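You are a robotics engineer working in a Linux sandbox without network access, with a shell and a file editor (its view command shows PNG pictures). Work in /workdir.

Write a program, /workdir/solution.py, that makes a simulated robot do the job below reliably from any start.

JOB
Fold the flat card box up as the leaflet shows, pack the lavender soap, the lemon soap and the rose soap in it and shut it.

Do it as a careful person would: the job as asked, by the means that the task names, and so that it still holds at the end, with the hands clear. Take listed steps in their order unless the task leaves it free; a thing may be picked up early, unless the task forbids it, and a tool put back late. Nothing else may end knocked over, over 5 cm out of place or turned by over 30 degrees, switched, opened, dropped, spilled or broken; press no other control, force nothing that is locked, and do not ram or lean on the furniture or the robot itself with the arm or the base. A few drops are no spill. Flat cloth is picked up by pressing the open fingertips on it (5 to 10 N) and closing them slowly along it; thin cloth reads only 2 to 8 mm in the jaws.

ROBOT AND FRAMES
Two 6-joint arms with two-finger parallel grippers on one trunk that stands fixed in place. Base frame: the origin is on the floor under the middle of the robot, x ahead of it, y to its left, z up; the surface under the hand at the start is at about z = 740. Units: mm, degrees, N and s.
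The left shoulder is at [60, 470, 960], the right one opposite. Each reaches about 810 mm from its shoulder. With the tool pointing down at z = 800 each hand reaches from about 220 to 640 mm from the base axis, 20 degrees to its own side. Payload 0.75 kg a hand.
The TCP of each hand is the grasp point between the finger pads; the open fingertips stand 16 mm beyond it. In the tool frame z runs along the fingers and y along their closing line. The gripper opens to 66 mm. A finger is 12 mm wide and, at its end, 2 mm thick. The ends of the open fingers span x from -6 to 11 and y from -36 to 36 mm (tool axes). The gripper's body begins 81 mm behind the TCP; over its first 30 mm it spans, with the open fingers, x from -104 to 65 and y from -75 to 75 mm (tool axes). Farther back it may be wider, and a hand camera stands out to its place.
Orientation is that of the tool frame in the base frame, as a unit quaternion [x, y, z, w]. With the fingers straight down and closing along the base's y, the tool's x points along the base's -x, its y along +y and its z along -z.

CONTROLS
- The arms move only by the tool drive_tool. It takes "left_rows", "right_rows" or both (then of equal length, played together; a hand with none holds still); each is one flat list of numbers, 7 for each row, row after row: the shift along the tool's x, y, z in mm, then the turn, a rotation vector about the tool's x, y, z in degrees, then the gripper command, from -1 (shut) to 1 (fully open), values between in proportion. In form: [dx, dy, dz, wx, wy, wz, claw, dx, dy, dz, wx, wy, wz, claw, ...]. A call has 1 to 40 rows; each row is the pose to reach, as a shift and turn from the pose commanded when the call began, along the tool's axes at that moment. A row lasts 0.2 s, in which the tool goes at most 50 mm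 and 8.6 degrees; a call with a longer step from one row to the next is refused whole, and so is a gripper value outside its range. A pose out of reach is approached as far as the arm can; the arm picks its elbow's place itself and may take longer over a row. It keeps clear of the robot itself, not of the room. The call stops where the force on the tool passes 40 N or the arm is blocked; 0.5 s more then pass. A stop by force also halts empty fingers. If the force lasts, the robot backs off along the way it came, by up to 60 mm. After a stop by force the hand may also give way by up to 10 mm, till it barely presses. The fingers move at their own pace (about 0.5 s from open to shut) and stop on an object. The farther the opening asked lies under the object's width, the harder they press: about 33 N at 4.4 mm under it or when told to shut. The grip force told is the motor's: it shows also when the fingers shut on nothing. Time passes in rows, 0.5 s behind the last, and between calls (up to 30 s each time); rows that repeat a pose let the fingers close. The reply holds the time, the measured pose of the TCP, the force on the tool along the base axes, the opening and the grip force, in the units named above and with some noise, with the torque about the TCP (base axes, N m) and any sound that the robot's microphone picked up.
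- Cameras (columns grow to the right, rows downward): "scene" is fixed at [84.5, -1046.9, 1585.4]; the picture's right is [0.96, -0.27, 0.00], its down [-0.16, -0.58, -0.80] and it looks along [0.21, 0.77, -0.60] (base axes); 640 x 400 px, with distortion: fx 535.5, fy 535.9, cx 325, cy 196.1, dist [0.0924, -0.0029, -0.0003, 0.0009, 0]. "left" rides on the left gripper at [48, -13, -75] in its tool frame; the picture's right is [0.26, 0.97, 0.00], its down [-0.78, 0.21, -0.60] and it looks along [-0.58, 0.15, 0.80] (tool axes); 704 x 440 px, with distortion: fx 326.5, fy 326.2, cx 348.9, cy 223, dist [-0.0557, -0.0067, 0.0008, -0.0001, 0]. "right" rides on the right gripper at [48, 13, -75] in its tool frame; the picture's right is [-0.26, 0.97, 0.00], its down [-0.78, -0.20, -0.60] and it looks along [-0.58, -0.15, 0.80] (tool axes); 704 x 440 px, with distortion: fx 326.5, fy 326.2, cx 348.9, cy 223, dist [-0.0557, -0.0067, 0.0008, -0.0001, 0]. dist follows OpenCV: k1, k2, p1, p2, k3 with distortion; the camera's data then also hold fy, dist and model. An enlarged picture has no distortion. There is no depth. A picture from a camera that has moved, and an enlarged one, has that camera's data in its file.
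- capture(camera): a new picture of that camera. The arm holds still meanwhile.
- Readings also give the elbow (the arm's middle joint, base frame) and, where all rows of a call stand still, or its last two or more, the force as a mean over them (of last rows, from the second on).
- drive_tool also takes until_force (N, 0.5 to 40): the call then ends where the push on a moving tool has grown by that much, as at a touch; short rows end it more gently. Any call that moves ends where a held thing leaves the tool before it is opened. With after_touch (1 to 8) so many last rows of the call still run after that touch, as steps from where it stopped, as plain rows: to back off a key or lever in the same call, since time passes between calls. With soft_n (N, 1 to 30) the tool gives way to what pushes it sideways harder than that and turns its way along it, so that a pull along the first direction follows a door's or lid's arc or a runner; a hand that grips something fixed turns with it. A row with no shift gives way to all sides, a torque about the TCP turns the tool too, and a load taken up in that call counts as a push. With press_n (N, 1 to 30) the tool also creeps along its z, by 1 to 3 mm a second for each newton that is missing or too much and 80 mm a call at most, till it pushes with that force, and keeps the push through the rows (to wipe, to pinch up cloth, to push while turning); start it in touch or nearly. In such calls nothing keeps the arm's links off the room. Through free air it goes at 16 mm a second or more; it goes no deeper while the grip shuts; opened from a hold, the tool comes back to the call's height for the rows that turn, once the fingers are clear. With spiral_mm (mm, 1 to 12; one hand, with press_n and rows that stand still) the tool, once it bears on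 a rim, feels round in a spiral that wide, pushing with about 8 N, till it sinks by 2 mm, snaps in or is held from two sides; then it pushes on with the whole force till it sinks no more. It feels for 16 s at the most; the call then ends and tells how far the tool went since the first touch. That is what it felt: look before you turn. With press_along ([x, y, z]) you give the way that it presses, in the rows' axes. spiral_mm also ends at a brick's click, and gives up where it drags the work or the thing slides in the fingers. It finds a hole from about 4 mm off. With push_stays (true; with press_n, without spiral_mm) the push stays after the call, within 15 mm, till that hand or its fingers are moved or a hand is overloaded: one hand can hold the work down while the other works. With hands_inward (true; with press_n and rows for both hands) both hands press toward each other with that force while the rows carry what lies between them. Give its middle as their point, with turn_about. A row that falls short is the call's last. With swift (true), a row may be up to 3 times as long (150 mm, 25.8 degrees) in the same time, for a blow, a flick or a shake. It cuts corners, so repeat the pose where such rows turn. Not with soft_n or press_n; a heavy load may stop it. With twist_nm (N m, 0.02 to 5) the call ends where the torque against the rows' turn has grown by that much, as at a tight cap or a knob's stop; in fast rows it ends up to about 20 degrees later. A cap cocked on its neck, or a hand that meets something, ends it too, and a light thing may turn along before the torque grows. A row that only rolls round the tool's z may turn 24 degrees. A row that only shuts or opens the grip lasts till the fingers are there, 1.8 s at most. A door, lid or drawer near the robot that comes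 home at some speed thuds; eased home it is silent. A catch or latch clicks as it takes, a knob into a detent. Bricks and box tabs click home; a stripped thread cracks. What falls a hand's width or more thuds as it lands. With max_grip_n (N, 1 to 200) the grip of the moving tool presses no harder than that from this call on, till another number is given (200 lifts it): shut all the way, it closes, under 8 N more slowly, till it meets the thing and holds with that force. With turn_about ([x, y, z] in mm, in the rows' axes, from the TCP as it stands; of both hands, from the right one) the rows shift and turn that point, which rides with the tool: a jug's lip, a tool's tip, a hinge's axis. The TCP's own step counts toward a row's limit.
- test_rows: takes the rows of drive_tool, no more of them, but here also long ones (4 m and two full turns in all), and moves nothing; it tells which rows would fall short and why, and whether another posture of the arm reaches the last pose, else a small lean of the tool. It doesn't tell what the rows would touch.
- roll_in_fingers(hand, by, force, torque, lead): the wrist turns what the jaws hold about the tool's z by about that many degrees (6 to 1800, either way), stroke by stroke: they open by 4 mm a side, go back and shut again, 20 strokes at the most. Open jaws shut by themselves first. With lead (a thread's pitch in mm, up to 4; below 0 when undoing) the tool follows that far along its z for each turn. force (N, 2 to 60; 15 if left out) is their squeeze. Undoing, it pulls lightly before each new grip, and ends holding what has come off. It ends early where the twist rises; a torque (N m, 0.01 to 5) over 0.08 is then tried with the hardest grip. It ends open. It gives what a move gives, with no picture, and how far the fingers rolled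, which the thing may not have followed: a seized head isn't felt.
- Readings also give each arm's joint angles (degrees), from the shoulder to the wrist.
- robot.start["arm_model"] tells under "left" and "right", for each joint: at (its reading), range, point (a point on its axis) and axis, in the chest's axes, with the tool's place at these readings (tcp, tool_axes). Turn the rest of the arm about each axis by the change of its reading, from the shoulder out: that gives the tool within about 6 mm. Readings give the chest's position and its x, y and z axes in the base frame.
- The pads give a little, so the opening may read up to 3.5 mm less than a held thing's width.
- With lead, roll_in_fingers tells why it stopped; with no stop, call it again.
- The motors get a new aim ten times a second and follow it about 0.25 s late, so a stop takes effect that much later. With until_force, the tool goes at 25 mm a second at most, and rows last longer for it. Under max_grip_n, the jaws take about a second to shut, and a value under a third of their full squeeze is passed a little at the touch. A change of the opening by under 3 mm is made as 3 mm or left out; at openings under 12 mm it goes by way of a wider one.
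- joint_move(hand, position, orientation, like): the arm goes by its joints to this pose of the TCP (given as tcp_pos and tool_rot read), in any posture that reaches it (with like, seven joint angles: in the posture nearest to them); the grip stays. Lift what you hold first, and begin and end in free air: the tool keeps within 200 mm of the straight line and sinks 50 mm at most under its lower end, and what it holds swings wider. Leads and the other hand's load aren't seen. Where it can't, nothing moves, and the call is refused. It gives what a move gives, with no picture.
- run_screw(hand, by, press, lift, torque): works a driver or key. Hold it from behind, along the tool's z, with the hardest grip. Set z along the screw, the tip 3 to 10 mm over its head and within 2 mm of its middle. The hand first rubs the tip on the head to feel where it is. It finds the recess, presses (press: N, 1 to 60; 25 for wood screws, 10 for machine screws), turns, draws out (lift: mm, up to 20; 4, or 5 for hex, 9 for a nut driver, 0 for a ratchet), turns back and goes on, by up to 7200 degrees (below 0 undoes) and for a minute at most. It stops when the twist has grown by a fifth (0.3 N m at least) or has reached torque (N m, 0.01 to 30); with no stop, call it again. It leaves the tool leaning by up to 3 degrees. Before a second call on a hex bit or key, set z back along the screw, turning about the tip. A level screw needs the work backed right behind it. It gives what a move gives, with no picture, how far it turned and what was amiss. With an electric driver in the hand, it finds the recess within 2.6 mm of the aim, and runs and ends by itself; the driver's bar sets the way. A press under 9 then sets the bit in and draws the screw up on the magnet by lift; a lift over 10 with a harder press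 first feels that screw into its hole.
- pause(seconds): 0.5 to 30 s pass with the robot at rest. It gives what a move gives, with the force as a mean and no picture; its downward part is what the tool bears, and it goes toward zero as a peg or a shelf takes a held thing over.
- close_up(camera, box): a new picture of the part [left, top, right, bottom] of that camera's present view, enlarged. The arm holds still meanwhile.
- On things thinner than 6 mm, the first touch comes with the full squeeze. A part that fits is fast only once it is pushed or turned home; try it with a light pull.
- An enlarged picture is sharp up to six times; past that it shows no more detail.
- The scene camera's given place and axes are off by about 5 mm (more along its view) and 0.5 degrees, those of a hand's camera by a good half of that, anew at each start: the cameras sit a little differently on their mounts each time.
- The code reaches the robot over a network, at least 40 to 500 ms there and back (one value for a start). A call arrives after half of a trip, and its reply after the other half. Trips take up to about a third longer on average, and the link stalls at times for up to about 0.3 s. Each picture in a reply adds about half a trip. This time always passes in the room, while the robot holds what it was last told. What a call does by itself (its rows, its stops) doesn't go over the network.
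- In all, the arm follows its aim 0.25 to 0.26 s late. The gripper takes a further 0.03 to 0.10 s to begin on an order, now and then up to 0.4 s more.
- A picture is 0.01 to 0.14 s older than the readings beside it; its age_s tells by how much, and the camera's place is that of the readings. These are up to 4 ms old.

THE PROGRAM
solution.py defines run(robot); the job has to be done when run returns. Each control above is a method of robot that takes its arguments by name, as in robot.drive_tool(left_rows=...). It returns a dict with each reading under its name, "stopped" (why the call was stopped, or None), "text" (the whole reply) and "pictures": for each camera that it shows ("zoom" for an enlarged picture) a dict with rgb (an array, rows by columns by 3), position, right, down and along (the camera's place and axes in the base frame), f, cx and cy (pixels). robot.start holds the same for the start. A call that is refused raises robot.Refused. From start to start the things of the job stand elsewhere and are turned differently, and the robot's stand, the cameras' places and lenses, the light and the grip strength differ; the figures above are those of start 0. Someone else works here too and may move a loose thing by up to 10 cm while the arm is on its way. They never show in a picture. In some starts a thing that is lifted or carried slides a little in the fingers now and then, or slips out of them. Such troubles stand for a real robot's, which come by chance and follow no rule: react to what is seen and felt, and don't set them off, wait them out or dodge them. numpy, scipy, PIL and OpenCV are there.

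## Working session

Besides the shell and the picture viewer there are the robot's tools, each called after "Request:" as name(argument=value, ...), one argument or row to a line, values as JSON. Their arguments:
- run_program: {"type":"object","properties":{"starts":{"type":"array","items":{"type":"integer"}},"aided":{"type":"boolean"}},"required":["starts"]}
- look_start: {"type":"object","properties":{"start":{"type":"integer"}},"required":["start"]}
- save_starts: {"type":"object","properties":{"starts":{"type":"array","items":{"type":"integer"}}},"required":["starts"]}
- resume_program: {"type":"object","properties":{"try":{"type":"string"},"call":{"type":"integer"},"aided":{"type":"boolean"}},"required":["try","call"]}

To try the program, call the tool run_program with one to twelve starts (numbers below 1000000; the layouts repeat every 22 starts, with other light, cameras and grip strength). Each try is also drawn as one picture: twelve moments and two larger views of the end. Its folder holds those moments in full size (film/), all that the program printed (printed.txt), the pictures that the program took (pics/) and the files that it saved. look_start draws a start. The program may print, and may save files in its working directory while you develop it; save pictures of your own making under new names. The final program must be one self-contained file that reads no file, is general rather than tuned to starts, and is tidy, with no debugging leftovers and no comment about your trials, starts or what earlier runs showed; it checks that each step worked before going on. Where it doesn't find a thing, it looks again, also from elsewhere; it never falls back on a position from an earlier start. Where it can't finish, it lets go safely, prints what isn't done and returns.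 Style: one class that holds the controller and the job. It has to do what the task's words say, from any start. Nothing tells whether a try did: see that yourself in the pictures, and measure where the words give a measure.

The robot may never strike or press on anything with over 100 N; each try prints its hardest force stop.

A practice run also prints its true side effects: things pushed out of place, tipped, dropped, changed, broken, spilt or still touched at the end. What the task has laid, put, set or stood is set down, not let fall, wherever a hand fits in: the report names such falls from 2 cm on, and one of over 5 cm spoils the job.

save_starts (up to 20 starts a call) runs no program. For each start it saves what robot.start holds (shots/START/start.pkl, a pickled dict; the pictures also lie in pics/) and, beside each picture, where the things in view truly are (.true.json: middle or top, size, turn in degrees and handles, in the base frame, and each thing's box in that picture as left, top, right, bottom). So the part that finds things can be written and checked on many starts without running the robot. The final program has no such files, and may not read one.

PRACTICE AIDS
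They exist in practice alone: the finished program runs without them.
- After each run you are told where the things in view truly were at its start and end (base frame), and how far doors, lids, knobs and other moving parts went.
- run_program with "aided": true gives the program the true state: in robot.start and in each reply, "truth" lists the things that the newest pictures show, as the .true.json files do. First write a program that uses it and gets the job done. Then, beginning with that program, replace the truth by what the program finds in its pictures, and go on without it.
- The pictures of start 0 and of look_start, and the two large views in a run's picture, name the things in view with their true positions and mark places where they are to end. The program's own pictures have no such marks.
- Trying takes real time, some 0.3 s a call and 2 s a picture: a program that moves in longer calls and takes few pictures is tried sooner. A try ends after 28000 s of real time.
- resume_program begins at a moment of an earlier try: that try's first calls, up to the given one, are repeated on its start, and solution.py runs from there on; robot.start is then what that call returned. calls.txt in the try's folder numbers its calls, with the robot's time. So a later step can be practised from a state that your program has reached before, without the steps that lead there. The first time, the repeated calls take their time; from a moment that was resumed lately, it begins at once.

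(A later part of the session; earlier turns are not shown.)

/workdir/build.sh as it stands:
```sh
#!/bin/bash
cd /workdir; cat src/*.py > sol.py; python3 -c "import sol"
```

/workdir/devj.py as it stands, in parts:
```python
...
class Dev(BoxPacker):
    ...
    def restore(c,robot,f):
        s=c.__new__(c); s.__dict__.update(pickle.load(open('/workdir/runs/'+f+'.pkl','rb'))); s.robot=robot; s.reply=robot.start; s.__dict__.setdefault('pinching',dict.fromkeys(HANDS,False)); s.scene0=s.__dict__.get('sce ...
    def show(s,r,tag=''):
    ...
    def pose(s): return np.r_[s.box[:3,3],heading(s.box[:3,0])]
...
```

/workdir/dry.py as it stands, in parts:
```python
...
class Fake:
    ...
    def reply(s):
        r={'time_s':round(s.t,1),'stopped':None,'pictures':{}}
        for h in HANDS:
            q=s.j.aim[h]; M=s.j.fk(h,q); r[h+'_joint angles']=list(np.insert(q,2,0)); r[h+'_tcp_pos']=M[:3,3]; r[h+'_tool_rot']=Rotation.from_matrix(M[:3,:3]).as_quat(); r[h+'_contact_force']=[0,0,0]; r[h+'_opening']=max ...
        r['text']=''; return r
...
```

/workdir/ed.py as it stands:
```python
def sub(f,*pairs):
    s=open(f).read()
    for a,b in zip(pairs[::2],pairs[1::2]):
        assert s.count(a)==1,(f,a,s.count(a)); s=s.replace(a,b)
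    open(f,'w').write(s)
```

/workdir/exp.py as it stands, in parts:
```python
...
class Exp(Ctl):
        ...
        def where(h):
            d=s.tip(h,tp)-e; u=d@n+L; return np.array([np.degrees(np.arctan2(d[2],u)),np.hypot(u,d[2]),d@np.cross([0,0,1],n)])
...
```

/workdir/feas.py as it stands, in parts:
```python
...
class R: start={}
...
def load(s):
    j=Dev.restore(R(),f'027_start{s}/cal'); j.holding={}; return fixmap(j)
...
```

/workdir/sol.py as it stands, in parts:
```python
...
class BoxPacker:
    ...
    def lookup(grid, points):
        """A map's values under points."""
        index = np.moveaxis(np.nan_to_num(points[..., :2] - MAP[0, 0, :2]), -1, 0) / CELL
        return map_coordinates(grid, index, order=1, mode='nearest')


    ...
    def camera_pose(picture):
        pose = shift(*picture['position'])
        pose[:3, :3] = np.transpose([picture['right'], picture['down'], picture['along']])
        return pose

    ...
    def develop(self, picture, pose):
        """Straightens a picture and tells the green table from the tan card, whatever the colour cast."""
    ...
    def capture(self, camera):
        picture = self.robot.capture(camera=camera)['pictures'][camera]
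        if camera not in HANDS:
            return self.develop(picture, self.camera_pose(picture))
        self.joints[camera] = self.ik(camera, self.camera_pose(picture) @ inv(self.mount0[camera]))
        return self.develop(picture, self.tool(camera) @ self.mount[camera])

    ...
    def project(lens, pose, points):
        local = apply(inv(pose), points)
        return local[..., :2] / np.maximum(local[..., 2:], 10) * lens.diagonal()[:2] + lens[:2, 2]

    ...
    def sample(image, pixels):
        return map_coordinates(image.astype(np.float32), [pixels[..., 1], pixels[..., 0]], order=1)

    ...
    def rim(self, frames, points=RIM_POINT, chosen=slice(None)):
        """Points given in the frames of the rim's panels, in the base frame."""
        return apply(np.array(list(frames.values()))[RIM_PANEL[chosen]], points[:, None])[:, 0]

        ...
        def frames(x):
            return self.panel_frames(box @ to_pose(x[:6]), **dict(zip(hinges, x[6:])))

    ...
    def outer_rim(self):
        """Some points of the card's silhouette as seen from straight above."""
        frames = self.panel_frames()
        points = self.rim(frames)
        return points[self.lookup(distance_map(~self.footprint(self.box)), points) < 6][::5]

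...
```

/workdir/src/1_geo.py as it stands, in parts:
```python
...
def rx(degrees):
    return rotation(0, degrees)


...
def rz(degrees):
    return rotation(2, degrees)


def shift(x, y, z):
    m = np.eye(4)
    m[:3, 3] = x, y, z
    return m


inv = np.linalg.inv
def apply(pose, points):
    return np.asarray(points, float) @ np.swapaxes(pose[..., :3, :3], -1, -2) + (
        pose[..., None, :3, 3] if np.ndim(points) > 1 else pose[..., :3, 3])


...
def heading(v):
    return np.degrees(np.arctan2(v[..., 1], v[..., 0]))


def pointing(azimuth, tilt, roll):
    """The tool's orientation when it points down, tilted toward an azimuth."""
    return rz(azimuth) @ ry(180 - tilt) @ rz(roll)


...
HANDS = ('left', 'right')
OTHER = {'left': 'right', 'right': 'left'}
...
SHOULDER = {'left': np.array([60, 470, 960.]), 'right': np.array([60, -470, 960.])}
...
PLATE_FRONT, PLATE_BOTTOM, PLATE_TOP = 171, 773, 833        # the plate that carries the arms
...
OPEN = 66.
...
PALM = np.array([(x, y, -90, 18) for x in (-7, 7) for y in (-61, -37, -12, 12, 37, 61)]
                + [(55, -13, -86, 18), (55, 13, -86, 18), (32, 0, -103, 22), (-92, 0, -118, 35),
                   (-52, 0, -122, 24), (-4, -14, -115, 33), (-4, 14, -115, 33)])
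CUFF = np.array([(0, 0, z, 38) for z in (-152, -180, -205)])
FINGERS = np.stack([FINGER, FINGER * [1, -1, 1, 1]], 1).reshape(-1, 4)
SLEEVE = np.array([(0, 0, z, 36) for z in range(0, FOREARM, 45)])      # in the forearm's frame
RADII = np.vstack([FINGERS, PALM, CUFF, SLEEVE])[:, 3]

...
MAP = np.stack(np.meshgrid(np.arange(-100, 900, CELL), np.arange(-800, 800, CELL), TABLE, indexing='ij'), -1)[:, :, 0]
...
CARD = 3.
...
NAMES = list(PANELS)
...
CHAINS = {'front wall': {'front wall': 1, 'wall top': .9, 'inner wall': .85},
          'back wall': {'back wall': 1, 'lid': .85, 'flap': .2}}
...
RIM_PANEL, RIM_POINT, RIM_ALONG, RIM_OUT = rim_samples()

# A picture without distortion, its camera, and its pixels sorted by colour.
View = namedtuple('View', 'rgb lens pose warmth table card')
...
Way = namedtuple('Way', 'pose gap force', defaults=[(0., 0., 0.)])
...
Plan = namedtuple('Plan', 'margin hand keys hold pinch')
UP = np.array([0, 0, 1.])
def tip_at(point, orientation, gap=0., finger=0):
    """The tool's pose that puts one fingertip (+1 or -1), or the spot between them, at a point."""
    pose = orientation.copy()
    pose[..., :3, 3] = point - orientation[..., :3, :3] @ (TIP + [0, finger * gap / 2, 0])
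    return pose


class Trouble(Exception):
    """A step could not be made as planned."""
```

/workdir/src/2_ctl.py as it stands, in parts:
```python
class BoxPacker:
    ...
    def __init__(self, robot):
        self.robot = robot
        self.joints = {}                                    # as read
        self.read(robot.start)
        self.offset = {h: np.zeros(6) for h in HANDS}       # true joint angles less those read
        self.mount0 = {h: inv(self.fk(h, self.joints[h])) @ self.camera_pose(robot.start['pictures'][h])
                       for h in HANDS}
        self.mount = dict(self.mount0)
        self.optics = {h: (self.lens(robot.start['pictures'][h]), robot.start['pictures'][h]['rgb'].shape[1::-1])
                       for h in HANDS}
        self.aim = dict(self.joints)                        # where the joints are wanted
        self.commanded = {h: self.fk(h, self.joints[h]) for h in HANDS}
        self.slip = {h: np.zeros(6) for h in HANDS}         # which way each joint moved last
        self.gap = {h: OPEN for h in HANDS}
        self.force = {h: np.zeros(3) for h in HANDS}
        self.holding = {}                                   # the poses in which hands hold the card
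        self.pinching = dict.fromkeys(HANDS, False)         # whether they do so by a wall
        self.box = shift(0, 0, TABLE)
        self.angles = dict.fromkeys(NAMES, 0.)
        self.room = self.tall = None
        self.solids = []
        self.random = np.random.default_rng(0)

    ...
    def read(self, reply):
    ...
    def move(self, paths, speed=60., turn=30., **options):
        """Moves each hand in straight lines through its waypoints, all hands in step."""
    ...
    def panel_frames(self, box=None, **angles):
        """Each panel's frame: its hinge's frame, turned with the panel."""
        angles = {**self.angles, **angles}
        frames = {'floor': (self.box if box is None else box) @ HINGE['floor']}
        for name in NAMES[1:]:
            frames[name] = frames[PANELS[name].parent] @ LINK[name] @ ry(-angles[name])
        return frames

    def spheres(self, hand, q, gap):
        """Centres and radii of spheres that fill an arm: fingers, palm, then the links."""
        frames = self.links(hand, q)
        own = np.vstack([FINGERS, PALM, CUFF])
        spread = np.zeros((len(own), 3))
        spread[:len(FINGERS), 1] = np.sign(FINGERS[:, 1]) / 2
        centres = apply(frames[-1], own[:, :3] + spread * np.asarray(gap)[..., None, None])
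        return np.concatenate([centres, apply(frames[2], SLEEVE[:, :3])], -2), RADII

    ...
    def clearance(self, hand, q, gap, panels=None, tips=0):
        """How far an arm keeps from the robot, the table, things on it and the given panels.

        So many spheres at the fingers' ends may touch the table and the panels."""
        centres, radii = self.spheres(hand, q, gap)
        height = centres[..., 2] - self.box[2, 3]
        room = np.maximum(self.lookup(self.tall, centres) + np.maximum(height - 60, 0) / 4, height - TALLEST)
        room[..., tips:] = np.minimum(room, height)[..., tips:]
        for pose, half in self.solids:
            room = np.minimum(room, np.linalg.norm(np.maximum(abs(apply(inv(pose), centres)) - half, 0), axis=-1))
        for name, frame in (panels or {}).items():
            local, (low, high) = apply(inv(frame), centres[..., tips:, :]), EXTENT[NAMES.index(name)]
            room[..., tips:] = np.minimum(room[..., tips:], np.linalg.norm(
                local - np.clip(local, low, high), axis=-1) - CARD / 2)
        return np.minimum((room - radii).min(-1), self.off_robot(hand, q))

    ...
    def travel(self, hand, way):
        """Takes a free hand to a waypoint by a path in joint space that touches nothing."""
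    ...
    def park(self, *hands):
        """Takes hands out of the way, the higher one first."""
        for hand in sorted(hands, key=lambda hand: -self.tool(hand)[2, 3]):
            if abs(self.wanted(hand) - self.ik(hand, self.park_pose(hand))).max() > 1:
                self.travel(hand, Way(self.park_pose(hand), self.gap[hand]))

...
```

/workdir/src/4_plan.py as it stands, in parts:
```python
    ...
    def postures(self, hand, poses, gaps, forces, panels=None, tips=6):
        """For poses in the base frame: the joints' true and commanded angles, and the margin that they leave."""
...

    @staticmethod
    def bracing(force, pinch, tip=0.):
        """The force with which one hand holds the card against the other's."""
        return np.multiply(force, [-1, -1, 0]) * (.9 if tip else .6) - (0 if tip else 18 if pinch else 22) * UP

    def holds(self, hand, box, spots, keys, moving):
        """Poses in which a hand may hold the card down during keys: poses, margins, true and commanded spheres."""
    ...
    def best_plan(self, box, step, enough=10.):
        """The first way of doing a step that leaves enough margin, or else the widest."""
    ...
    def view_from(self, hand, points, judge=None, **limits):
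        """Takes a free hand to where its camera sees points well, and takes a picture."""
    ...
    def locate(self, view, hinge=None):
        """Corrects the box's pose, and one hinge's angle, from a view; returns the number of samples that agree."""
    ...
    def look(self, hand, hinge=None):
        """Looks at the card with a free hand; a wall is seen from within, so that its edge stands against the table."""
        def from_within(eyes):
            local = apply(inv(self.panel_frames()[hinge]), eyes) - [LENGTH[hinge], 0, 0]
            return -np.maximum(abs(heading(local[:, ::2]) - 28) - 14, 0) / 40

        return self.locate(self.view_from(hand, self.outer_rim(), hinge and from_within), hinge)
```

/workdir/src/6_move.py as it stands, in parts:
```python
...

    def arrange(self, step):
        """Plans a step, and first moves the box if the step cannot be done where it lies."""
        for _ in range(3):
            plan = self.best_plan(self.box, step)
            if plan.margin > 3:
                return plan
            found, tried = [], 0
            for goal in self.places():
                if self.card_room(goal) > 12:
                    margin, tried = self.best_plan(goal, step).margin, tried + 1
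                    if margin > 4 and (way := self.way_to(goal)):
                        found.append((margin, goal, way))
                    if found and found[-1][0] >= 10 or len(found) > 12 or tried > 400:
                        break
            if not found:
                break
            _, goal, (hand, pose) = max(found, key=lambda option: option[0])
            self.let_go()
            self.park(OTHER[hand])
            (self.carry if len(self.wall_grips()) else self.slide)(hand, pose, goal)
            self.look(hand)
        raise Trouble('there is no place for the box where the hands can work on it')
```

View /workdir/v/s.png

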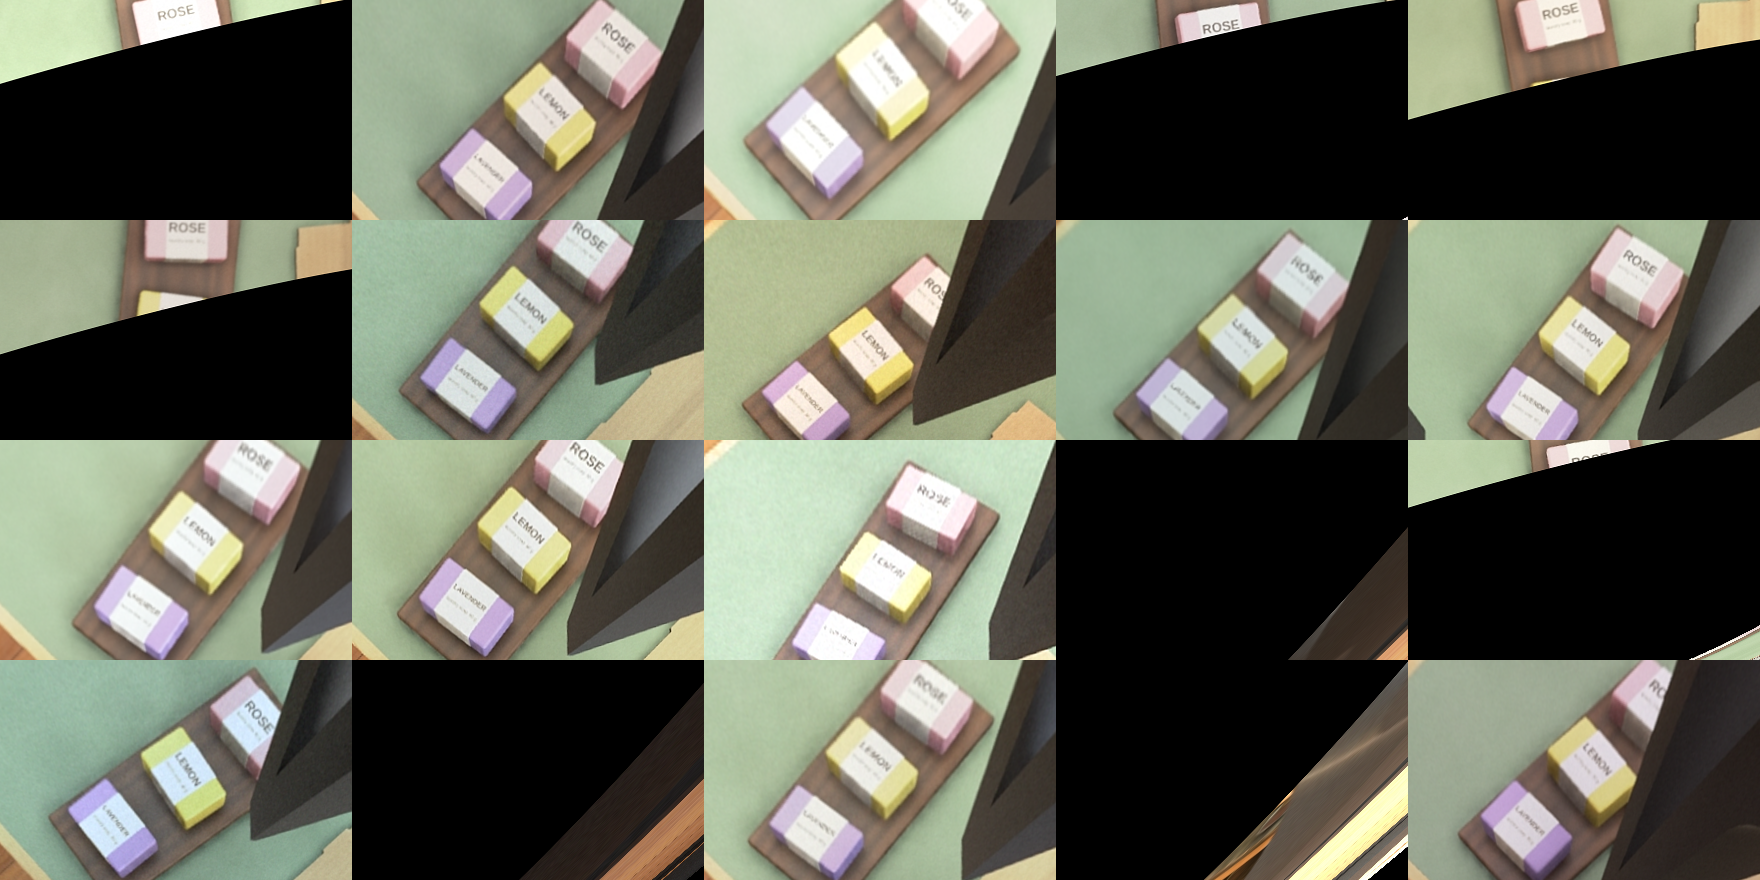

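```bash
cd /workdir; export OMP_NUM_THREADS=1 OPENBLAS_NUM_THREADS=1
python3 - <<'E'
from ed import sub
sub('src/1_geo.py',"# A picture without distortion,","""# The soaps: their size, the board's thickness, and the hue of their ends against their white band,
# as a heading in the plane of red over green and blue over green.
SOAP, BOARD = np.array([75, 46, 22.]), 10.
HUES = {'lavender': 58, 'lemon': -86, 'rose': 10}

# A picture without distortion,""")
open('src/7_pack.py','w').write('''
    # ------------------------------------------------------------------ the soaps

    def soap_scores(self, view, name, poses):
        """How well a view shows a soap whose top lies in these poses: by its outline and its ends' hue."""
        light = np.log(view.rgb + 4)

        def colours(points):
            pixels = np.round(self.project(view.lens, view.pose, apply(poses, points))).astype(int)
            return light[pixels[..., 1].clip(0, len(light) - 1), pixels[..., 0].clip(0, light.shape[1] - 1)]

        outline = np.array([(x, y, 0) for x in (-30, -15, 0, 15, 30) for y in (-23, 23)]
                           + [(x, y, 0) for x in (-37.5, 37.5) for y in (-15, 0, 15)])
        outward = np.trunc(outline / SOAP * 2)
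        facing = apply(inv(poses), view.pose[:3, 3]) @ outward.T > abs(outline * outward).sum(1) + 15
        foot = outline - facing[..., None] * SOAP[2] * UP
        within = colours(foot + np.where(facing[..., None], 4 * UP - outward, -2.5 * outward))
        contrast = np.linalg.norm(within - colours(foot + 2.5 * outward), axis=-1)
        band = colours([(x, y, 0) for x in (-14, 0, 14) for y in (-18, -10, 10, 18)])
        white = np.sort(band, 1)[:, 6:].mean(1)
        score = np.tanh(contrast / .35).mean(1) * np.clip(2 - 6 * (white - np.sort(band, 1)[:, 2]).max(1), 0, 1)
        for side in (-1, 1):
            ends = np.concatenate([colours([(side * x, y, 0) for x in (25, 32) for y in (-15, 0, 15)]),
                                   within[:, side * outline[:, 0] > 20]], 1).mean(1) - white
            tint = ends[:, ::2] - ends[:, 1:2]
            score *= (np.clip((32 - abs((heading(tint) - HUES[name] + 180) % 360 - 180)) / 12, 0, 1)
                      * np.clip(np.linalg.norm(tint, axis=1) / .025, 0, 1) * (ends[:, 1] > -.5))
        return score

    def find_soap(self, view, name):
        """The pose of a soap's top in a view, and how sure it is."""
        top = self.box[2, 3] + BOARD + SOAP[2]
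        points = MAP.reshape(-1, 3) * [1, 1, 0] + top * UP
        table = np.median(view.rgb[view.table], 0) if view.table.any() else np.full(3, 128)
        pale = (view.rgb[..., 2] > .95 * table[2]) & (view.rgb[..., 0] > table[0]) & ~view.table & ~view.card
        points = points[(self.sample(pale, self.project(view.lens, view.pose, points)) > .5)
                        & (self.lookup(self.tall, points) > 0) & (np.hypot(*points.T[:2]) < 850)]
        if not len(points):
            return None, 0.
        poses = np.tile(rz(np.arange(0, 180, 10)), (len(points), 1, 1))
        poses[:, :3, 3] = np.repeat(points, 18, 0)
        for step in (2, 1, .5, 0):
            scores = self.soap_scores(view, name, poses)
            best = poses[scores.argmax()]
            poses = np.array([best @ shift(x, y, 0) @ rz(turn) for x, y, turn in product(np.arange(-2, 3) * step, repeat=3)])
        return best, scores.max()
''')
E
./build.sh; cat > soapt.py <<'E'
from feas import *
import tools,glob,json,sys
j=load(1); j.tall=j.tall*0+100; j.box=shift(0,0,740); bad=[]
for cam in ('scene','left'):
  for s in range(40):
    f=glob.glob(f'shots/{s}/pics/*{cam}.png')[0]
    c=tools.load(f); T=json.load(open(f[:-4]+'.true.json')); T={x['name']:x for x in (T if isinstance(T,list) else T['things'])}
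    v=j.develop(c,j.camera_pose(c)); out=[]; t=time.time()
    for n in HUES:
        p,sc=j.find_soap(v,n); x=T.get(n+' soap')
        out.append('%2d'%(sc*99)+('' if p is None or x is None or sc==0 else '/%d/%d'%(np.linalg.norm(p[:2,3]-x['centre'][:2]),(heading(p[:3,0])-x['yaw']+90)%180-90)))
    print('%s%d %-34s'%(cam[0],s,' '.join(out)),end='\n' if s%3==2 else '')
  print(time.time()-t)
E
python3 soapt.py
```

```text
s0 59/17/-5 75/17/-1 31/78/-82       s1 55/921/-46 97/10/-1 97/11/0       s2 96/9/-1 96/8/-1 96/8/0            
s3 45/6/-1 70/3/0 71/2/7             s4  0/789/-80 50/549/70  1/686/-84   s5 87/5/3 85/2/1 85/4/1              
s6 89/8/-2 93/7/-1 92/9/0            s7 96/14/2 95/14/2 93/16/0           s8 76/5/0 86/9/1 76/156/-19          
s9  0 89/12/2  0                     s10 88/16/3 89/18/3 91/18/2           s11 98/2/0 98/3/0 97/3/-1             
s12 64/10/-7 75/11/0 61/8/-1          s13 71/30/8 86/23/1 87/23/1           s14 95/18/0 94/19/-2 93/19/0          
s15 87/2/1 90/2/0 77/8/-3             s16 64/13/13 86/8/0 82/10/1           s17 91/10/1 89/12/0 79/13/0           
s18 88/5/1 88/4/1 80/7/1              s19  0/600/-51 81/17/-3 61/21/-25     s20 14/402/-84 75/13/-1 71/14/0       
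s21 77/12/-1 82/7/-3  0/575/-72       s22 21/438/-40 68/4/-3 26/60/78       s23  0/541/-1 80/18/-2 80/18/-1       
s24 93/10/2 85/10/-1 83/9/0           s25 92/6/-1 90/7/0 84/6/0             s26 54/17/1 87/19/2 64/167/24         
s27 88/8/-1 47/459/-8  0/516/83       s28  4/705/79 92/7/-1 91/8/-3         s29 76/43/0 81/44/-4 55/37/-7         
s30 93/11/0 89/11/0 62/159/20         s31 94/7/0 92/8/0 92/8/1              s32 84/11/1 81/11/0 79/13/-3          
s33 82/11/-3 85/10/-2 76/9/1          s34  3/611/-31 87/10/0 85/11/1        s35 51/786/24 93/18/-1 92/16/0        
s36 74/13/-6 83/15/-1 26/9/-9         s37  0/707/-53 98/11/0 97/13/-1       s38  0/612/25 91/8/0 84/7/0           
s39 20/528/84 69/753/64 86/25/5       0.3884408473968506
l0  0 37/76/31 40/11/1               l1 98/18/-1 96/21/0 96/23/-1         l2 93/31/-2 81/41/-1 80/38/-3        
l3  0 38/613/42 14/462/-28           l4  0 34/557/8 98/10/0               l5  0 40/96/51 98/10/2               
l6 98/12/1 97/17/1 91/22/1           l7  0 87/22/4  0                     l8 93/9/-1 88/13/-1 75/14/5          
l9 95/6/3 96/7/2 93/5/2              l10 98/20/1 97/23/0 96/25/0           l11 98/14/0 98/15/0 91/19/-1          
l12 88/13/1 90/17/-2 77/29/-10        l13 26/553/14 13/619/11 17/577/-16    l14  0 66/583/48  0                   
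l15 98/3/-4 97/8/-3 10/149/10         l16 27/529/73 22/611/87 24/610/67     l17 96/13/-1 93/11/-1 88/10/-1        
l18  0 31/542/-71  0                  l19  0 92/10/1  0                     l20 94/49/-5 89/41/-5 82/36/-6        
l21  0 74/19/0 91/19/6                l22  0 67/12/0 60/11/-8               l23 96/18/-1 93/21/-3 82/141/10       
l24 96/19/-3 93/18/-5 61/153/-22      l25  0 70/6/-2 96/7/-1                l26  0 39/446/71 98/6/1               
l27  0 98/10/2 32/2/-28               l28 98/11/0 88/18/1 60/149/-31        l29 91/15/0 86/18/-2 74/23/-1         
l30 96/8/-2 93/10/-3 55/159/-47       l31 93/10/2 92/8/1 81/6/4             l32 97/21/0 94/23/2 86/28/0           
l33 98/10/0 96/12/0 89/15/-3          l34 26/524/50 21/629/-45 22/635/57    l35 18/576/24 23/572/13 24/585/54     
l36  0 30/542/35  0                   l37 98/9/-4 95/12/-3 50/149/-30       l38  0 83/14/2 58/174/27              
l39 90/14/3 95/12/-2 89/12/-2         0.1993100643157959
```

```bash
cd /workdir; export OMP_NUM_THREADS=1 OPENBLAS_NUM_THREADS=1; cat > /tmp/h.py <<'E'
import sys; sys.path.insert(0,'/workdir')
from feas import *
import tools,glob,json,sys
j=load(1); j.tall=j.tall*0+100; j.box=shift(0,0,740); H={n:[] for n in HUES}
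for cam in ('scene','left'):
  for s in range(40):
    f=glob.glob(f'shots/{s}/pics/*{cam}.png')[0]
    c=tools.load(f); T=json.load(open(f[:-4]+'.true.json')); T={x['name']:x for x in (T if isinstance(T,list) else T['things'])}
    v=j.develop(c,j.camera_pose(c)); p,sc=j.find_soap(v,'lemon')
    if sc<.75 or 'lemon soap' not in T: continue
    off=p[:3,3]-T['lemon soap']['centre']; L=np.log(v.rgb+4)
    for n in HUES:
        if n+' soap' not in T: continue
        x=T[n+' soap']; P=shift(*(x['centre']+off))@rz(x['yaw'])
        def col(pts):
            u=j.project(v.lens,v.pose,apply(P,pts)).round().astype(int); return L[u[:,1].clip(0,len(L)-1),u[:,0].clip(0,L.shape[1]-1)]
        w=np.sort(col([(x,y,0) for x in(-12,0,12) for y in(-15,-8,8,15)]),0)[6:].mean(0); e=np.median(col([(x,y,0) for x in(-31,-27,27,31) for y in(-12,0,12)]),0)-w
        t=e[::2]-e[1]
        if w.min()>4.7: H[n].append((int(heading(t)),int(100*np.linalg.norm(t)),int(np.exp(w[0])),int(np.exp(w[2]))))
for n in H: a=sorted(H[n]); print(n,a[:12],'...',a[len(a)//2],'...',a[-10:])
E
python3 /tmp/h.py
```

```text
lavender [(-83, 37, 217, 194), (42, 25, 258, 254), (44, 0, 143, 130), (44, 15, 258, 257), (45, 17, 258, 258), (45, 19, 258, 229), (46, 17, 258, 258), (50, 20, 258, 219), (51, 19, 258, 258), (51, 21, 258, 257), (52, 21, 258, 237), (52, 24, 258, 258)] ... (59, 21, 249, 241) ... [(64, 27, 221, 228), (65, 13, 251, 241), (65, 24, 258, 258), (65, 26, 244, 243), (67, 6, 258, 258), (67, 8, 258, 258), (67, 17, 230, 235), (68, 11, 245, 238), (72, 8, 248, 230), (78, 0, 143, 116)]
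lemon [(-91, 23, 255, 258), (-89, 19, 258, 258), (-89, 25, 258, 256), (-89, 29, 258, 258), (-89, 30, 258, 258), (-89, 30, 258, 258), (-89, 35, 258, 257), (-89, 35, 258, 258), (-88, 11, 258, 258), (-88, 25, 257, 253), (-88, 42, 258, 254), (-87, 21, 250, 245)] ... (-86, 19, 258, 258) ... [(-84, 22, 241, 234), (-84, 30, 258, 232), (-84, 33, 258, 218), (-82, 16, 254, 244), (-82, 30, 258, 234), (-80, 10, 258, 255), (-79, 13, 247, 242), (-79, 23, 258, 228), (-78, 15, 258, 252), (-73, 16, 258, 247)]
rose [(-39, 13, 252, 225), (-34, 13, 258, 257), (-27, 2, 249, 246), (-18, 13, 221, 218), (-7, 10, 258, 249), (-3, 4, 258, 258), (0, 4, 258, 255), (0, 9, 252, 247), (0, 10, 257, 223), (0, 17, 217, 257), (4, 6, 257, 241), (5, 6, 258, 257)] ... (16, 9, 257, 231) ... [(22, 8, 222, 230), (23, 7, 241, 235), (23, 11, 250, 243), (26, 10, 233, 227), (26, 10, 237, 222), (28, 10, 258, 258), (33, 1, 258, 258), (38, 5, 255, 257), (56, 0, 258, 258), (167, 0, 258, 257)]
```

```bash
cd /workdir; export OMP_NUM_THREADS=1 OPENBLAS_NUM_THREADS=1
python3 - <<'E'
from ed import sub
sub('src/1_geo.py',"'lavender': 58, 'lemon': -86, 'rose': 10","'lavender': 59, 'lemon': -85, 'rose': 12")
sub('src/7_pack.py',"""            ends = np.concatenate([colours([(side * x, y, 0) for x in (25, 32) for y in (-15, 0, 15)]),
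                                   within[:, side * outline[:, 0] > 20]], 1).mean(1) - white
            tint = ends[:, ::2] - ends[:, 1:2]
            score *= (np.clip((32 - abs((heading(tint) - HUES[name] + 180) % 360 - 180)) / 12, 0, 1)
                      * np.clip(np.linalg.norm(tint, axis=1) / .025, 0, 1) * (ends[:, 1] > -.5))
""","""            ends = colours([(side * x, y, 0) for x in (25, 29, 33) for y in (-17, 0, 17)]).mean(1) - white
            tint = ends[:, ::2] - ends[:, 1:2]
            score *= (np.clip((28 - abs((heading(tint) - HUES[name] + 180) % 360 - 180)) / 10, 0, 1)
                      * np.clip(np.linalg.norm(tint, axis=1) / .02, 0, 1) * (ends[:, 1] > -.4))
""","""        pale = (view.rgb[..., 2] > .95 * table[2]) & (view.rgb[..., 0] > table[0]) & ~view.table & ~view.card
""","""        red, green, blue = np.moveaxis(view.rgb / table, -1, 0)
        pale = (green > .85) & (red > 1.02 * green) & (blue > 1.04 * green)
""")
E
./build.sh; python3 soapt.py
```

```text
s0 67/16/-2 75/17/-1 56/15/2         s1 97/10/0 97/10/-1 97/11/0          s2 96/9/1 96/8/-1 96/8/0             
s3 35/384/38 70/3/0 70/3/0           s4  3/734/-16 49/642/-52  3/503/-53  s5 90/4/2 85/2/1 86/3/1              
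s6 89/7/-1 93/7/-1 92/9/0            s7 96/14/2 95/14/2 94/16/-1          s8 85/5/-3 86/9/1 80/7/-4            
s9 90/12/0 91/13/0 87/13/-1          s10 88/16/3 89/18/3 91/18/2           s11 98/2/0 98/3/0 97/3/-1             
s12 63/8/1 75/11/0 55/7/3             s13 71/30/8 86/23/1 87/23/1           s14 95/18/0 94/19/-2 93/19/0          
s15 87/2/1 90/2/0 80/8/0              s16 84/9/3 86/8/0 82/9/2              s17 91/10/1 89/12/0 79/13/0           
s18 89/3/-1 88/4/1 80/7/1             s19 80/20/7 81/17/-3 65/24/-18        s20 70/9/2 75/13/-1 69/16/2           
s21 84/8/-4 82/7/-3  1/573/-90        s22 57/3/1 68/4/-3 49/2/5             s23 80/18/-1 80/18/-2 79/19/-1        
s24 94/10/2 85/10/-1 83/9/0           s25 92/6/-1 90/7/0 91/7/0             s26 57/17/-1 87/19/2 61/169/12        
s27 88/8/-1 36/453/-22  4/590/-76     s28 93/8/0 92/7/-1 92/9/1             s29 76/43/0 81/44/-4 64/42/-6         
s30 93/11/0 89/11/0 88/10/0           s31 94/7/1 92/8/0 92/8/1              s32 82/12/-4 81/11/0 84/12/-1         
s33 83/10/-4 85/10/-2 76/9/1          s34 88/11/1 87/10/0 86/10/-1          s35 90/21/1 93/18/-1 94/18/6          
s36 75/15/-2 83/15/-1 26/9/-9         s37 20/68/-13 98/11/0 97/13/-1        s38 87/8/2 91/8/0 85/9/-1             
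s39 10/588/-6 66/754/67 86/25/5       0.3988766670227051
l0  0 19/93/25 25/10/-10             l1 98/18/-1 96/21/0 96/23/-1         l2 93/31/-2 81/41/-1 80/38/-3        
l3  0 51/541/50 62/11/3              l4  1/640/46 46/538/-6 98/10/0       l5  0 27/93/32 98/10/2               
l6 98/12/1 97/17/1 91/22/1           l7 90/18/-1 87/22/4  0               l8 93/9/-1 88/13/-1 75/14/5          
l9 97/9/2 96/7/2 93/5/2              l10 98/20/1 97/23/0 96/25/0           l11 98/14/0 98/15/0 91/19/-1          
l12 88/13/1 90/17/-2 77/29/-10        l13 16/576/-20 28/560/-28 27/573/-8   l14  0 46/574/-21  0                  
l15 98/3/-4 97/8/-3  0                l16  0 33/547/46 22/716/-32           l17 96/12/0 93/11/-1 88/10/-1         
l18  0 16/567/-49  0                  l19 94/8/0 92/10/1 30/159/-7          l20 94/49/-5 89/41/-5 82/36/-6        
l21  0 74/19/0 90/19/6                l22  0/173/-38 67/12/0  0             l23 96/17/-1 93/21/-3 83/142/8        
l24 97/18/-3 93/18/-5 63/154/-17      l25  0 70/6/-2 96/7/-1                l26  0 44/437/5 98/6/1                
l27  0 98/10/2  0                     l28 98/11/0 88/18/1 51/153/-24        l29 95/17/0 88/20/-4 87/24/1          
l30 96/8/-2 93/10/-3 53/158/-30       l31 92/10/3 92/8/1 77/5/6             l32 97/21/0 94/23/2 87/28/1           
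l33 98/10/0 96/12/0 89/15/-3          l34 28/515/70 21/558/-88 20/672/-45   l35 35/582/-12 36/589/46 22/551/66    
l36  0 41/580/81  1/474/44            l37 98/9/-4 95/12/-3 54/151/8         l38 90/11/0 83/14/2 68/172/-18        
l39 98/13/-2 95/12/-2 89/12/-2        0.21533703804016113
```

```bash
cd /workdir; export OMP_NUM_THREADS=1 OPENBLAS_NUM_THREADS=1
python3 - <<'E'
from ed import sub
sub('src/1_geo.py',"RADII = np.vstack([FINGERS, PALM, CUFF, SLEEVE])[:, 3]","""ARM = np.array([(0, 0, 190, 42), (0, 0, 245, 42), (0, 0, 300, 42)])     # in the upper arm's frame
RADII = np.vstack([FINGERS, PALM, CUFF, SLEEVE, ARM])[:, 3]""",
"""HUES = {""","""SLOTS = [shift(x, y, CARD + SOAP[2]) @ rz(turn) for x, y, turn in (
    (-48, -42, 90), (48, -42, 90), (0, 38, 0), (0, 28, 90), (0, 30, 60), (0, 30, 120), (-20, 30, 90), (20, 30, 90),
    (-30, 38, 0), (30, 38, 0), (0, -42, 90))]
HUES = {""")
sub('src/2_ctl.py',"np.concatenate([centres, apply(frames[2], SLEEVE[:, :3])], -2)","np.concatenate([centres, apply(frames[2], SLEEVE[:, :3]), apply(frames[1], ARM[:, :3])], -2)",
"        self.solids = []\n","        self.soaps = {}                                     # the poses of their tops, as last seen\n        self.packed = {}                                    # the same in the box's frame, once they lie in it\n",
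"""        for pose, half in self.solids:
            room = np.minimum(room, np.linalg.norm(np.maximum(abs(apply(inv(pose), centres)) - half, 0), axis=-1))
""","""        for pose in self.soaps.values():
            room[..., tips:] = np.minimum(room, self.off_soap(pose, centres))[..., tips:]
""",
'''    @staticmethod
    def between(''','''    @staticmethod
    def off_soap(top, points):
        return np.linalg.norm(np.maximum(abs(apply(inv(top), points) + SOAP[2] / 2 * UP) - SOAP / 2, 0), axis=-1)

    @staticmethod
    def between(''')
sub('src/4_plan.py',"""        return self.locate(self.view_from(hand, self.outer_rim(), hinge and from_within), hinge)""",
"""        points = self.outer_rim()
        if hinge:
            own = np.isin(RIM_PANEL, [NAMES.index(name) for name in CHAINS.get(hinge, [hinge])])
            points = np.vstack([points[::2], *(self.rim(self.panel_frames(**{hinge: angle}))[own][::5]
                                               for angle in (0, self.angles[hinge]))])
        return self.locate(self.view_from(hand, points, hinge and from_within), hinge)""")
sub('src/6_move.py','''    def arrange(self, step):
        """Plans a step, and first moves the box if the step cannot be done where it lies."""
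        for _ in range(3):
            plan = self.best_plan(self.box, step)''','''    def arrange(self, planner, step):
        """Plans a step, and first moves the box if the step cannot be done where it lies."""
        for _ in range(3):
            plan = planner(self.box, step)''',"self.best_plan(goal, step).margin","planner(goal, step).margin")
s=open('src/7_pack.py').read()
a=s.index("    def find_soap")
s=s[:a]+'''    def find_soaps(self, view, base=BOARD):
        """The poses of the tops of the soaps that a view shows, if they lie so high above the table."""
        red, green, blue = np.moveaxis(view.rgb / (np.median(view.rgb[view.table], 0) if view.table.any() else 128), -1, 0)
        pale = (green > .85) & (red > 1.02 * green) & (blue > 1.04 * green)
        points = MAP.reshape(-1, 3) * [1, 1, 0] + (self.box[2, 3] + base + SOAP[2]) * UP
        points = points[(self.sample(pale, self.project(view.lens, view.pose, points)) > .5)
                        & (self.lookup(self.tall, points) > 0) & (self.lookup(self.room, points) > -70)]
        rough = np.tile(rz(np.arange(0, 180, 10)), (len(points), 1, 1))
        rough[:, :3, 3] = np.repeat(points, 18, 0)
        found, soaps = [], {}
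        for name in HUES if len(points) else ():
            poses = rough
            for step in (2, 1, .5, 0):
                scores = self.soap_scores(view, name, poses)
                best = poses[scores.argmax()]
                poses = np.array([best @ shift(x, y, 0) @ rz(turn)
                                  for x, y, turn in product(np.arange(-2, 3) * step, repeat=3)])
            found.append((scores.max(), name, best))
        for score, name, pose in sorted(found, key=lambda soap: -soap[0]):
            if score > .55 and all(np.linalg.norm((pose - other)[:3, 3]) > 35 for other in soaps.values()):
                soaps[name] = pose
        return soaps

    def see_soap(self, view, name):
        """Notes the soaps that a hand's view shows outside the box, and tells whether this one is among them."""
        soaps = self.find_soaps(view)
        if name in soaps:
            ring = apply(soaps[name], [(x, y, -SOAP[2]) for x, y in product((-30, 0, 30), (-33, 33))])
            if self.sample(view.table, self.project(view.lens, view.pose, ring)).mean() > .6:
                soaps[name] = self.find_soaps(view, 0).get(name, shift(0, 0, -BOARD) @ soaps[name])
        self.soaps.update({other: pose for other, pose in soaps.items() if other not in self.packed})
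        return name in soaps

    def seek_soap(self, name):
        """Looks for a soap where it was last seen, then where the scene camera shows it, then all round."""
        def places():
            if name in self.soaps:
                yield self.soaps.pop(name)[:3, 3]
            self.park(*HANDS)
            if pose := [pose for other, pose in self.find_soaps(self.capture('scene')).items() if other == name]:
                yield pose[0][:3, 3]
            yield from apply(self.box, [(x, y, 30) for y in (300, 180, 420, 0) for x in (0, 170, -170)])

        for place in places():
            hand = min(HANDS, key=lambda hand: np.linalg.norm(place - SHOULDER[hand]))
            self.park(OTHER[hand])
            square = place + np.array([(x, y, 0) for x, y in product(range(-80, 81, 40), repeat=2)])
            if place[0] > PLATE_FRONT and self.see_soap(self.view_from(hand, square, near=190, far=280), name):
                return
        raise Trouble(f'the {name} soap is not to be seen')

    def soap_plan(self, box, name):
        """The steepest grip with which a hand can take a soap to a free slot of the box; its keys are the two poses."""
        top, grips = self.soaps[name], []
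        for tilt, lean, end, flip in product((0, 15, 28, 38, 46, 52, 57), (0, 7, -7, 12, -12), (0, 180), (0, 180)):
            back = np.clip(tilt - 25, 0, 24)
            grips.append((tilt + 2.5 * abs(lean), rz(end) @ tip_at([-back, 0, 7.5 - SOAP[2]],
                                                                 rx(lean) @ pointing(0, tilt, flip))))
        efforts, grips = map(np.array, zip(*grips))
        packed = [box @ pose for pose in self.packed.values()]
        outline = np.array([(x, y, -10) for x, y in product(np.linspace(-37, 37, 7), (-23, 0, 23))])
        slots = [slot @ rz(turn) for slot in box @ SLOTS for turn in (0, 180)
                 if all(self.off_soap(other, apply(slot, outline)).min() > 12 for other in packed)]
        slots = slots[:2] if len(packed) < 2 and slots else slots
        panels, best = self.panel_frames(box), (-np.inf, Plan(0., None, None, None, False))

        def margins(hand, poses, gap, rise):
            q, _, margin = self.postures(hand, np.array([poses, shift(0, 0, rise) @ poses]), gap, np.zeros(3), panels, 10)
            for other in packed:
                centres, radii = self.spheres(hand, np.nan_to_num(q), gap)
                margin = np.minimum(margin, (self.off_soap(other, centres) - radii).min(-1))
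            return margin.min(0)

        for hand in HANDS:
            taking = margins(hand, top @ grips, OPEN, 55)
            for slot in slots if taking.max() > 0 else ():
                margin = np.minimum(taking, margins(hand, slot @ grips, 54, 70))
                merit = np.where(margin > 0, 6 * np.minimum(margin, 10) - efforts, -np.inf)
                i = merit.argmax()
                if merit[i] > best[0]:
                    best = merit[i], Plan(margin[i], hand, (top @ grips[i], slot @ grips[i]), inv(box) @ slot, False)
        return best[1]

    def pack(self, name):
        """Takes a soap and sets it down in the box."""
        self.seek_soap(name)
        plan, seen = self.arrange(self.soap_plan, name), self.soaps[name]
        hand, (take, put), gap = plan.hand, plan.keys, SOAP[1] - 10
        self.park(OTHER[hand])
        self.travel(hand, Way(shift(0, 0, 55) @ take, OPEN))
        self.move({hand: [Way(take, OPEN)]})
        self.move({hand: [Way(take, gap)] * 4}, max_grip_n=200)
        if abs(self.reply[hand + '_opening'] - SOAP[1]) > 5:
            self.move({hand: [Way(take, OPEN), Way(shift(0, 0, 55) @ take, OPEN)]})
            raise Trouble(f'the {name} soap is not between the fingers')
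        del self.soaps[name]
        self.move({hand: [Way(shift(0, 0, 55) @ take, gap)]})
        self.travel(hand, Way(shift(0, 0, 70) @ put, gap))
        if self.reply[hand + '_opening'] < SOAP[1] - 6:
            raise Trouble(f'the {name} soap has slipped out')
        self.move({hand: [Way(shift(0, 0, 8) @ put, gap)]})
        self.move({hand: [Way(put, gap), Way(put, gap, -4 * UP), Way(put, gap)]}, speed=15)
        self.move({hand: [Way(put, 54), Way(put, 54), Way(shift(0, 0, 70) @ put, 54)]})
        self.packed[name] = plan.hold
'''
open('src/7_pack.py','w').write(s)
sub('devj.py',"s.__dict__.setdefault('pinching',","[s.__dict__.setdefault(k,{}) for k in('soaps','packed')]; s.__dict__.setdefault('pinching',")
E
./build.sh; cat > /tmp/f.py <<'E'
import sys; sys.path.insert(0,'/workdir')
from feas import *
import glob,json
base=Dev.restore(R(),'054_start1/lid'); base.angles.update({'back wall':30,'lid':4,'flap':76,'wing+':85,'wing-':85}); base.holding={}
for s in range(22):
    T={}
    for f in glob.glob(f'shots/{s}/pics/*.true.json'):
        t=json.load(open(f)); T.update({x['name']:x for x in (t if isinstance(t,list) else t['things'])})
    kind={330:4,317:4,339:1,268:6}[int(T['flat card box']['centre'][0])]
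    j=load(kind); j.angles=dict(base.angles); j.packed={}
    j.box={4:shift(330,-20,742.5),1:shift(358,-40,742.5)@rz(-9),6:shift(330,-130,742.5)@rz(-10)}[kind]
    j.soaps={n:shift(*T[n+' soap']['centre'])@shift(0,0,13.5)@rz(T[n+' soap']['yaw']) for n in HUES}; out=[]
    for n in HUES:
        p=j.soap_plan(j.box,n)
        if p.hand: j.packed[n]=p.hold; out.append('%s m%.0f t%.0f %s'%(p.hand[0],p.margin,np.degrees(np.arccos(-p.keys[0][2,2])),p.hold[:2,3].round().astype(int)))
        else: out.append('none'); j.packed[n]=SLOTS[len(j.packed)]
        del j.soaps[n]
    print(s,kind,out)
E
time python3 /tmp/f.py
```

```text
0 4 ['l m2 t7 [-48 -42]', 'l m5 t19 [ 48 -42]', 'l m9 t7 [ 0 38]']
1 1 ['l m4 t19 [-48 -42]', 'l m5 t19 [ 48 -42]', 'none']
2 1 ['l m4 t19 [-48 -42]', 'l m5 t19 [ 48 -42]', 'none']
3 4 ['l m4 t12 [-48 -42]', 'l m4 t19 [ 48 -42]', 'l m9 t7 [ 0 38]']
4 4 ['l m4 t12 [-48 -42]', 'l m5 t19 [ 48 -42]', 'l m9 t7 [ 0 38]']
5 4 ['l m4 t12 [-48 -42]', 'l m4 t19 [ 48 -42]', 'l m9 t7 [ 0 38]']
6 6 ['r m1 t30 [-48 -42]', 'r m1 t30 [ 48 -42]', 'r m2 t29 [30 38]']
7 6 ['r m0 t30 [-48 -42]', 'r m1 t30 [ 48 -42]', 'r m2 t29 [-30  38]']
8 1 ['l m4 t19 [-48 -42]', 'l m5 t19 [ 48 -42]', 'none']
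9 1 ['l m4 t19 [-48 -42]', 'l m5 t19 [ 48 -42]', 'none']
10 6 ['r m1 t30 [-48 -42]', 'r m1 t30 [ 48 -42]', 'r m2 t29 [-30  38]']
11 6 ['none', 'none', 'r m2 t29 [-30  38]']Traceback (most recent call last):
  File "/tmp/f.py", line 9, in <module>
    kind={330:4,317:4,339:1,268:6}[int(T['flat card box']['centre'][0])]
         ~~~~~~~~~~~~~~~~~~~~~~~~~^^^^^^^^^^^^^^^^^^^^^^^^^^^^^^^^^^^^^^
KeyError: 258

real	0m3.189s
user	0m2.666s
sys	0m0.067s
```

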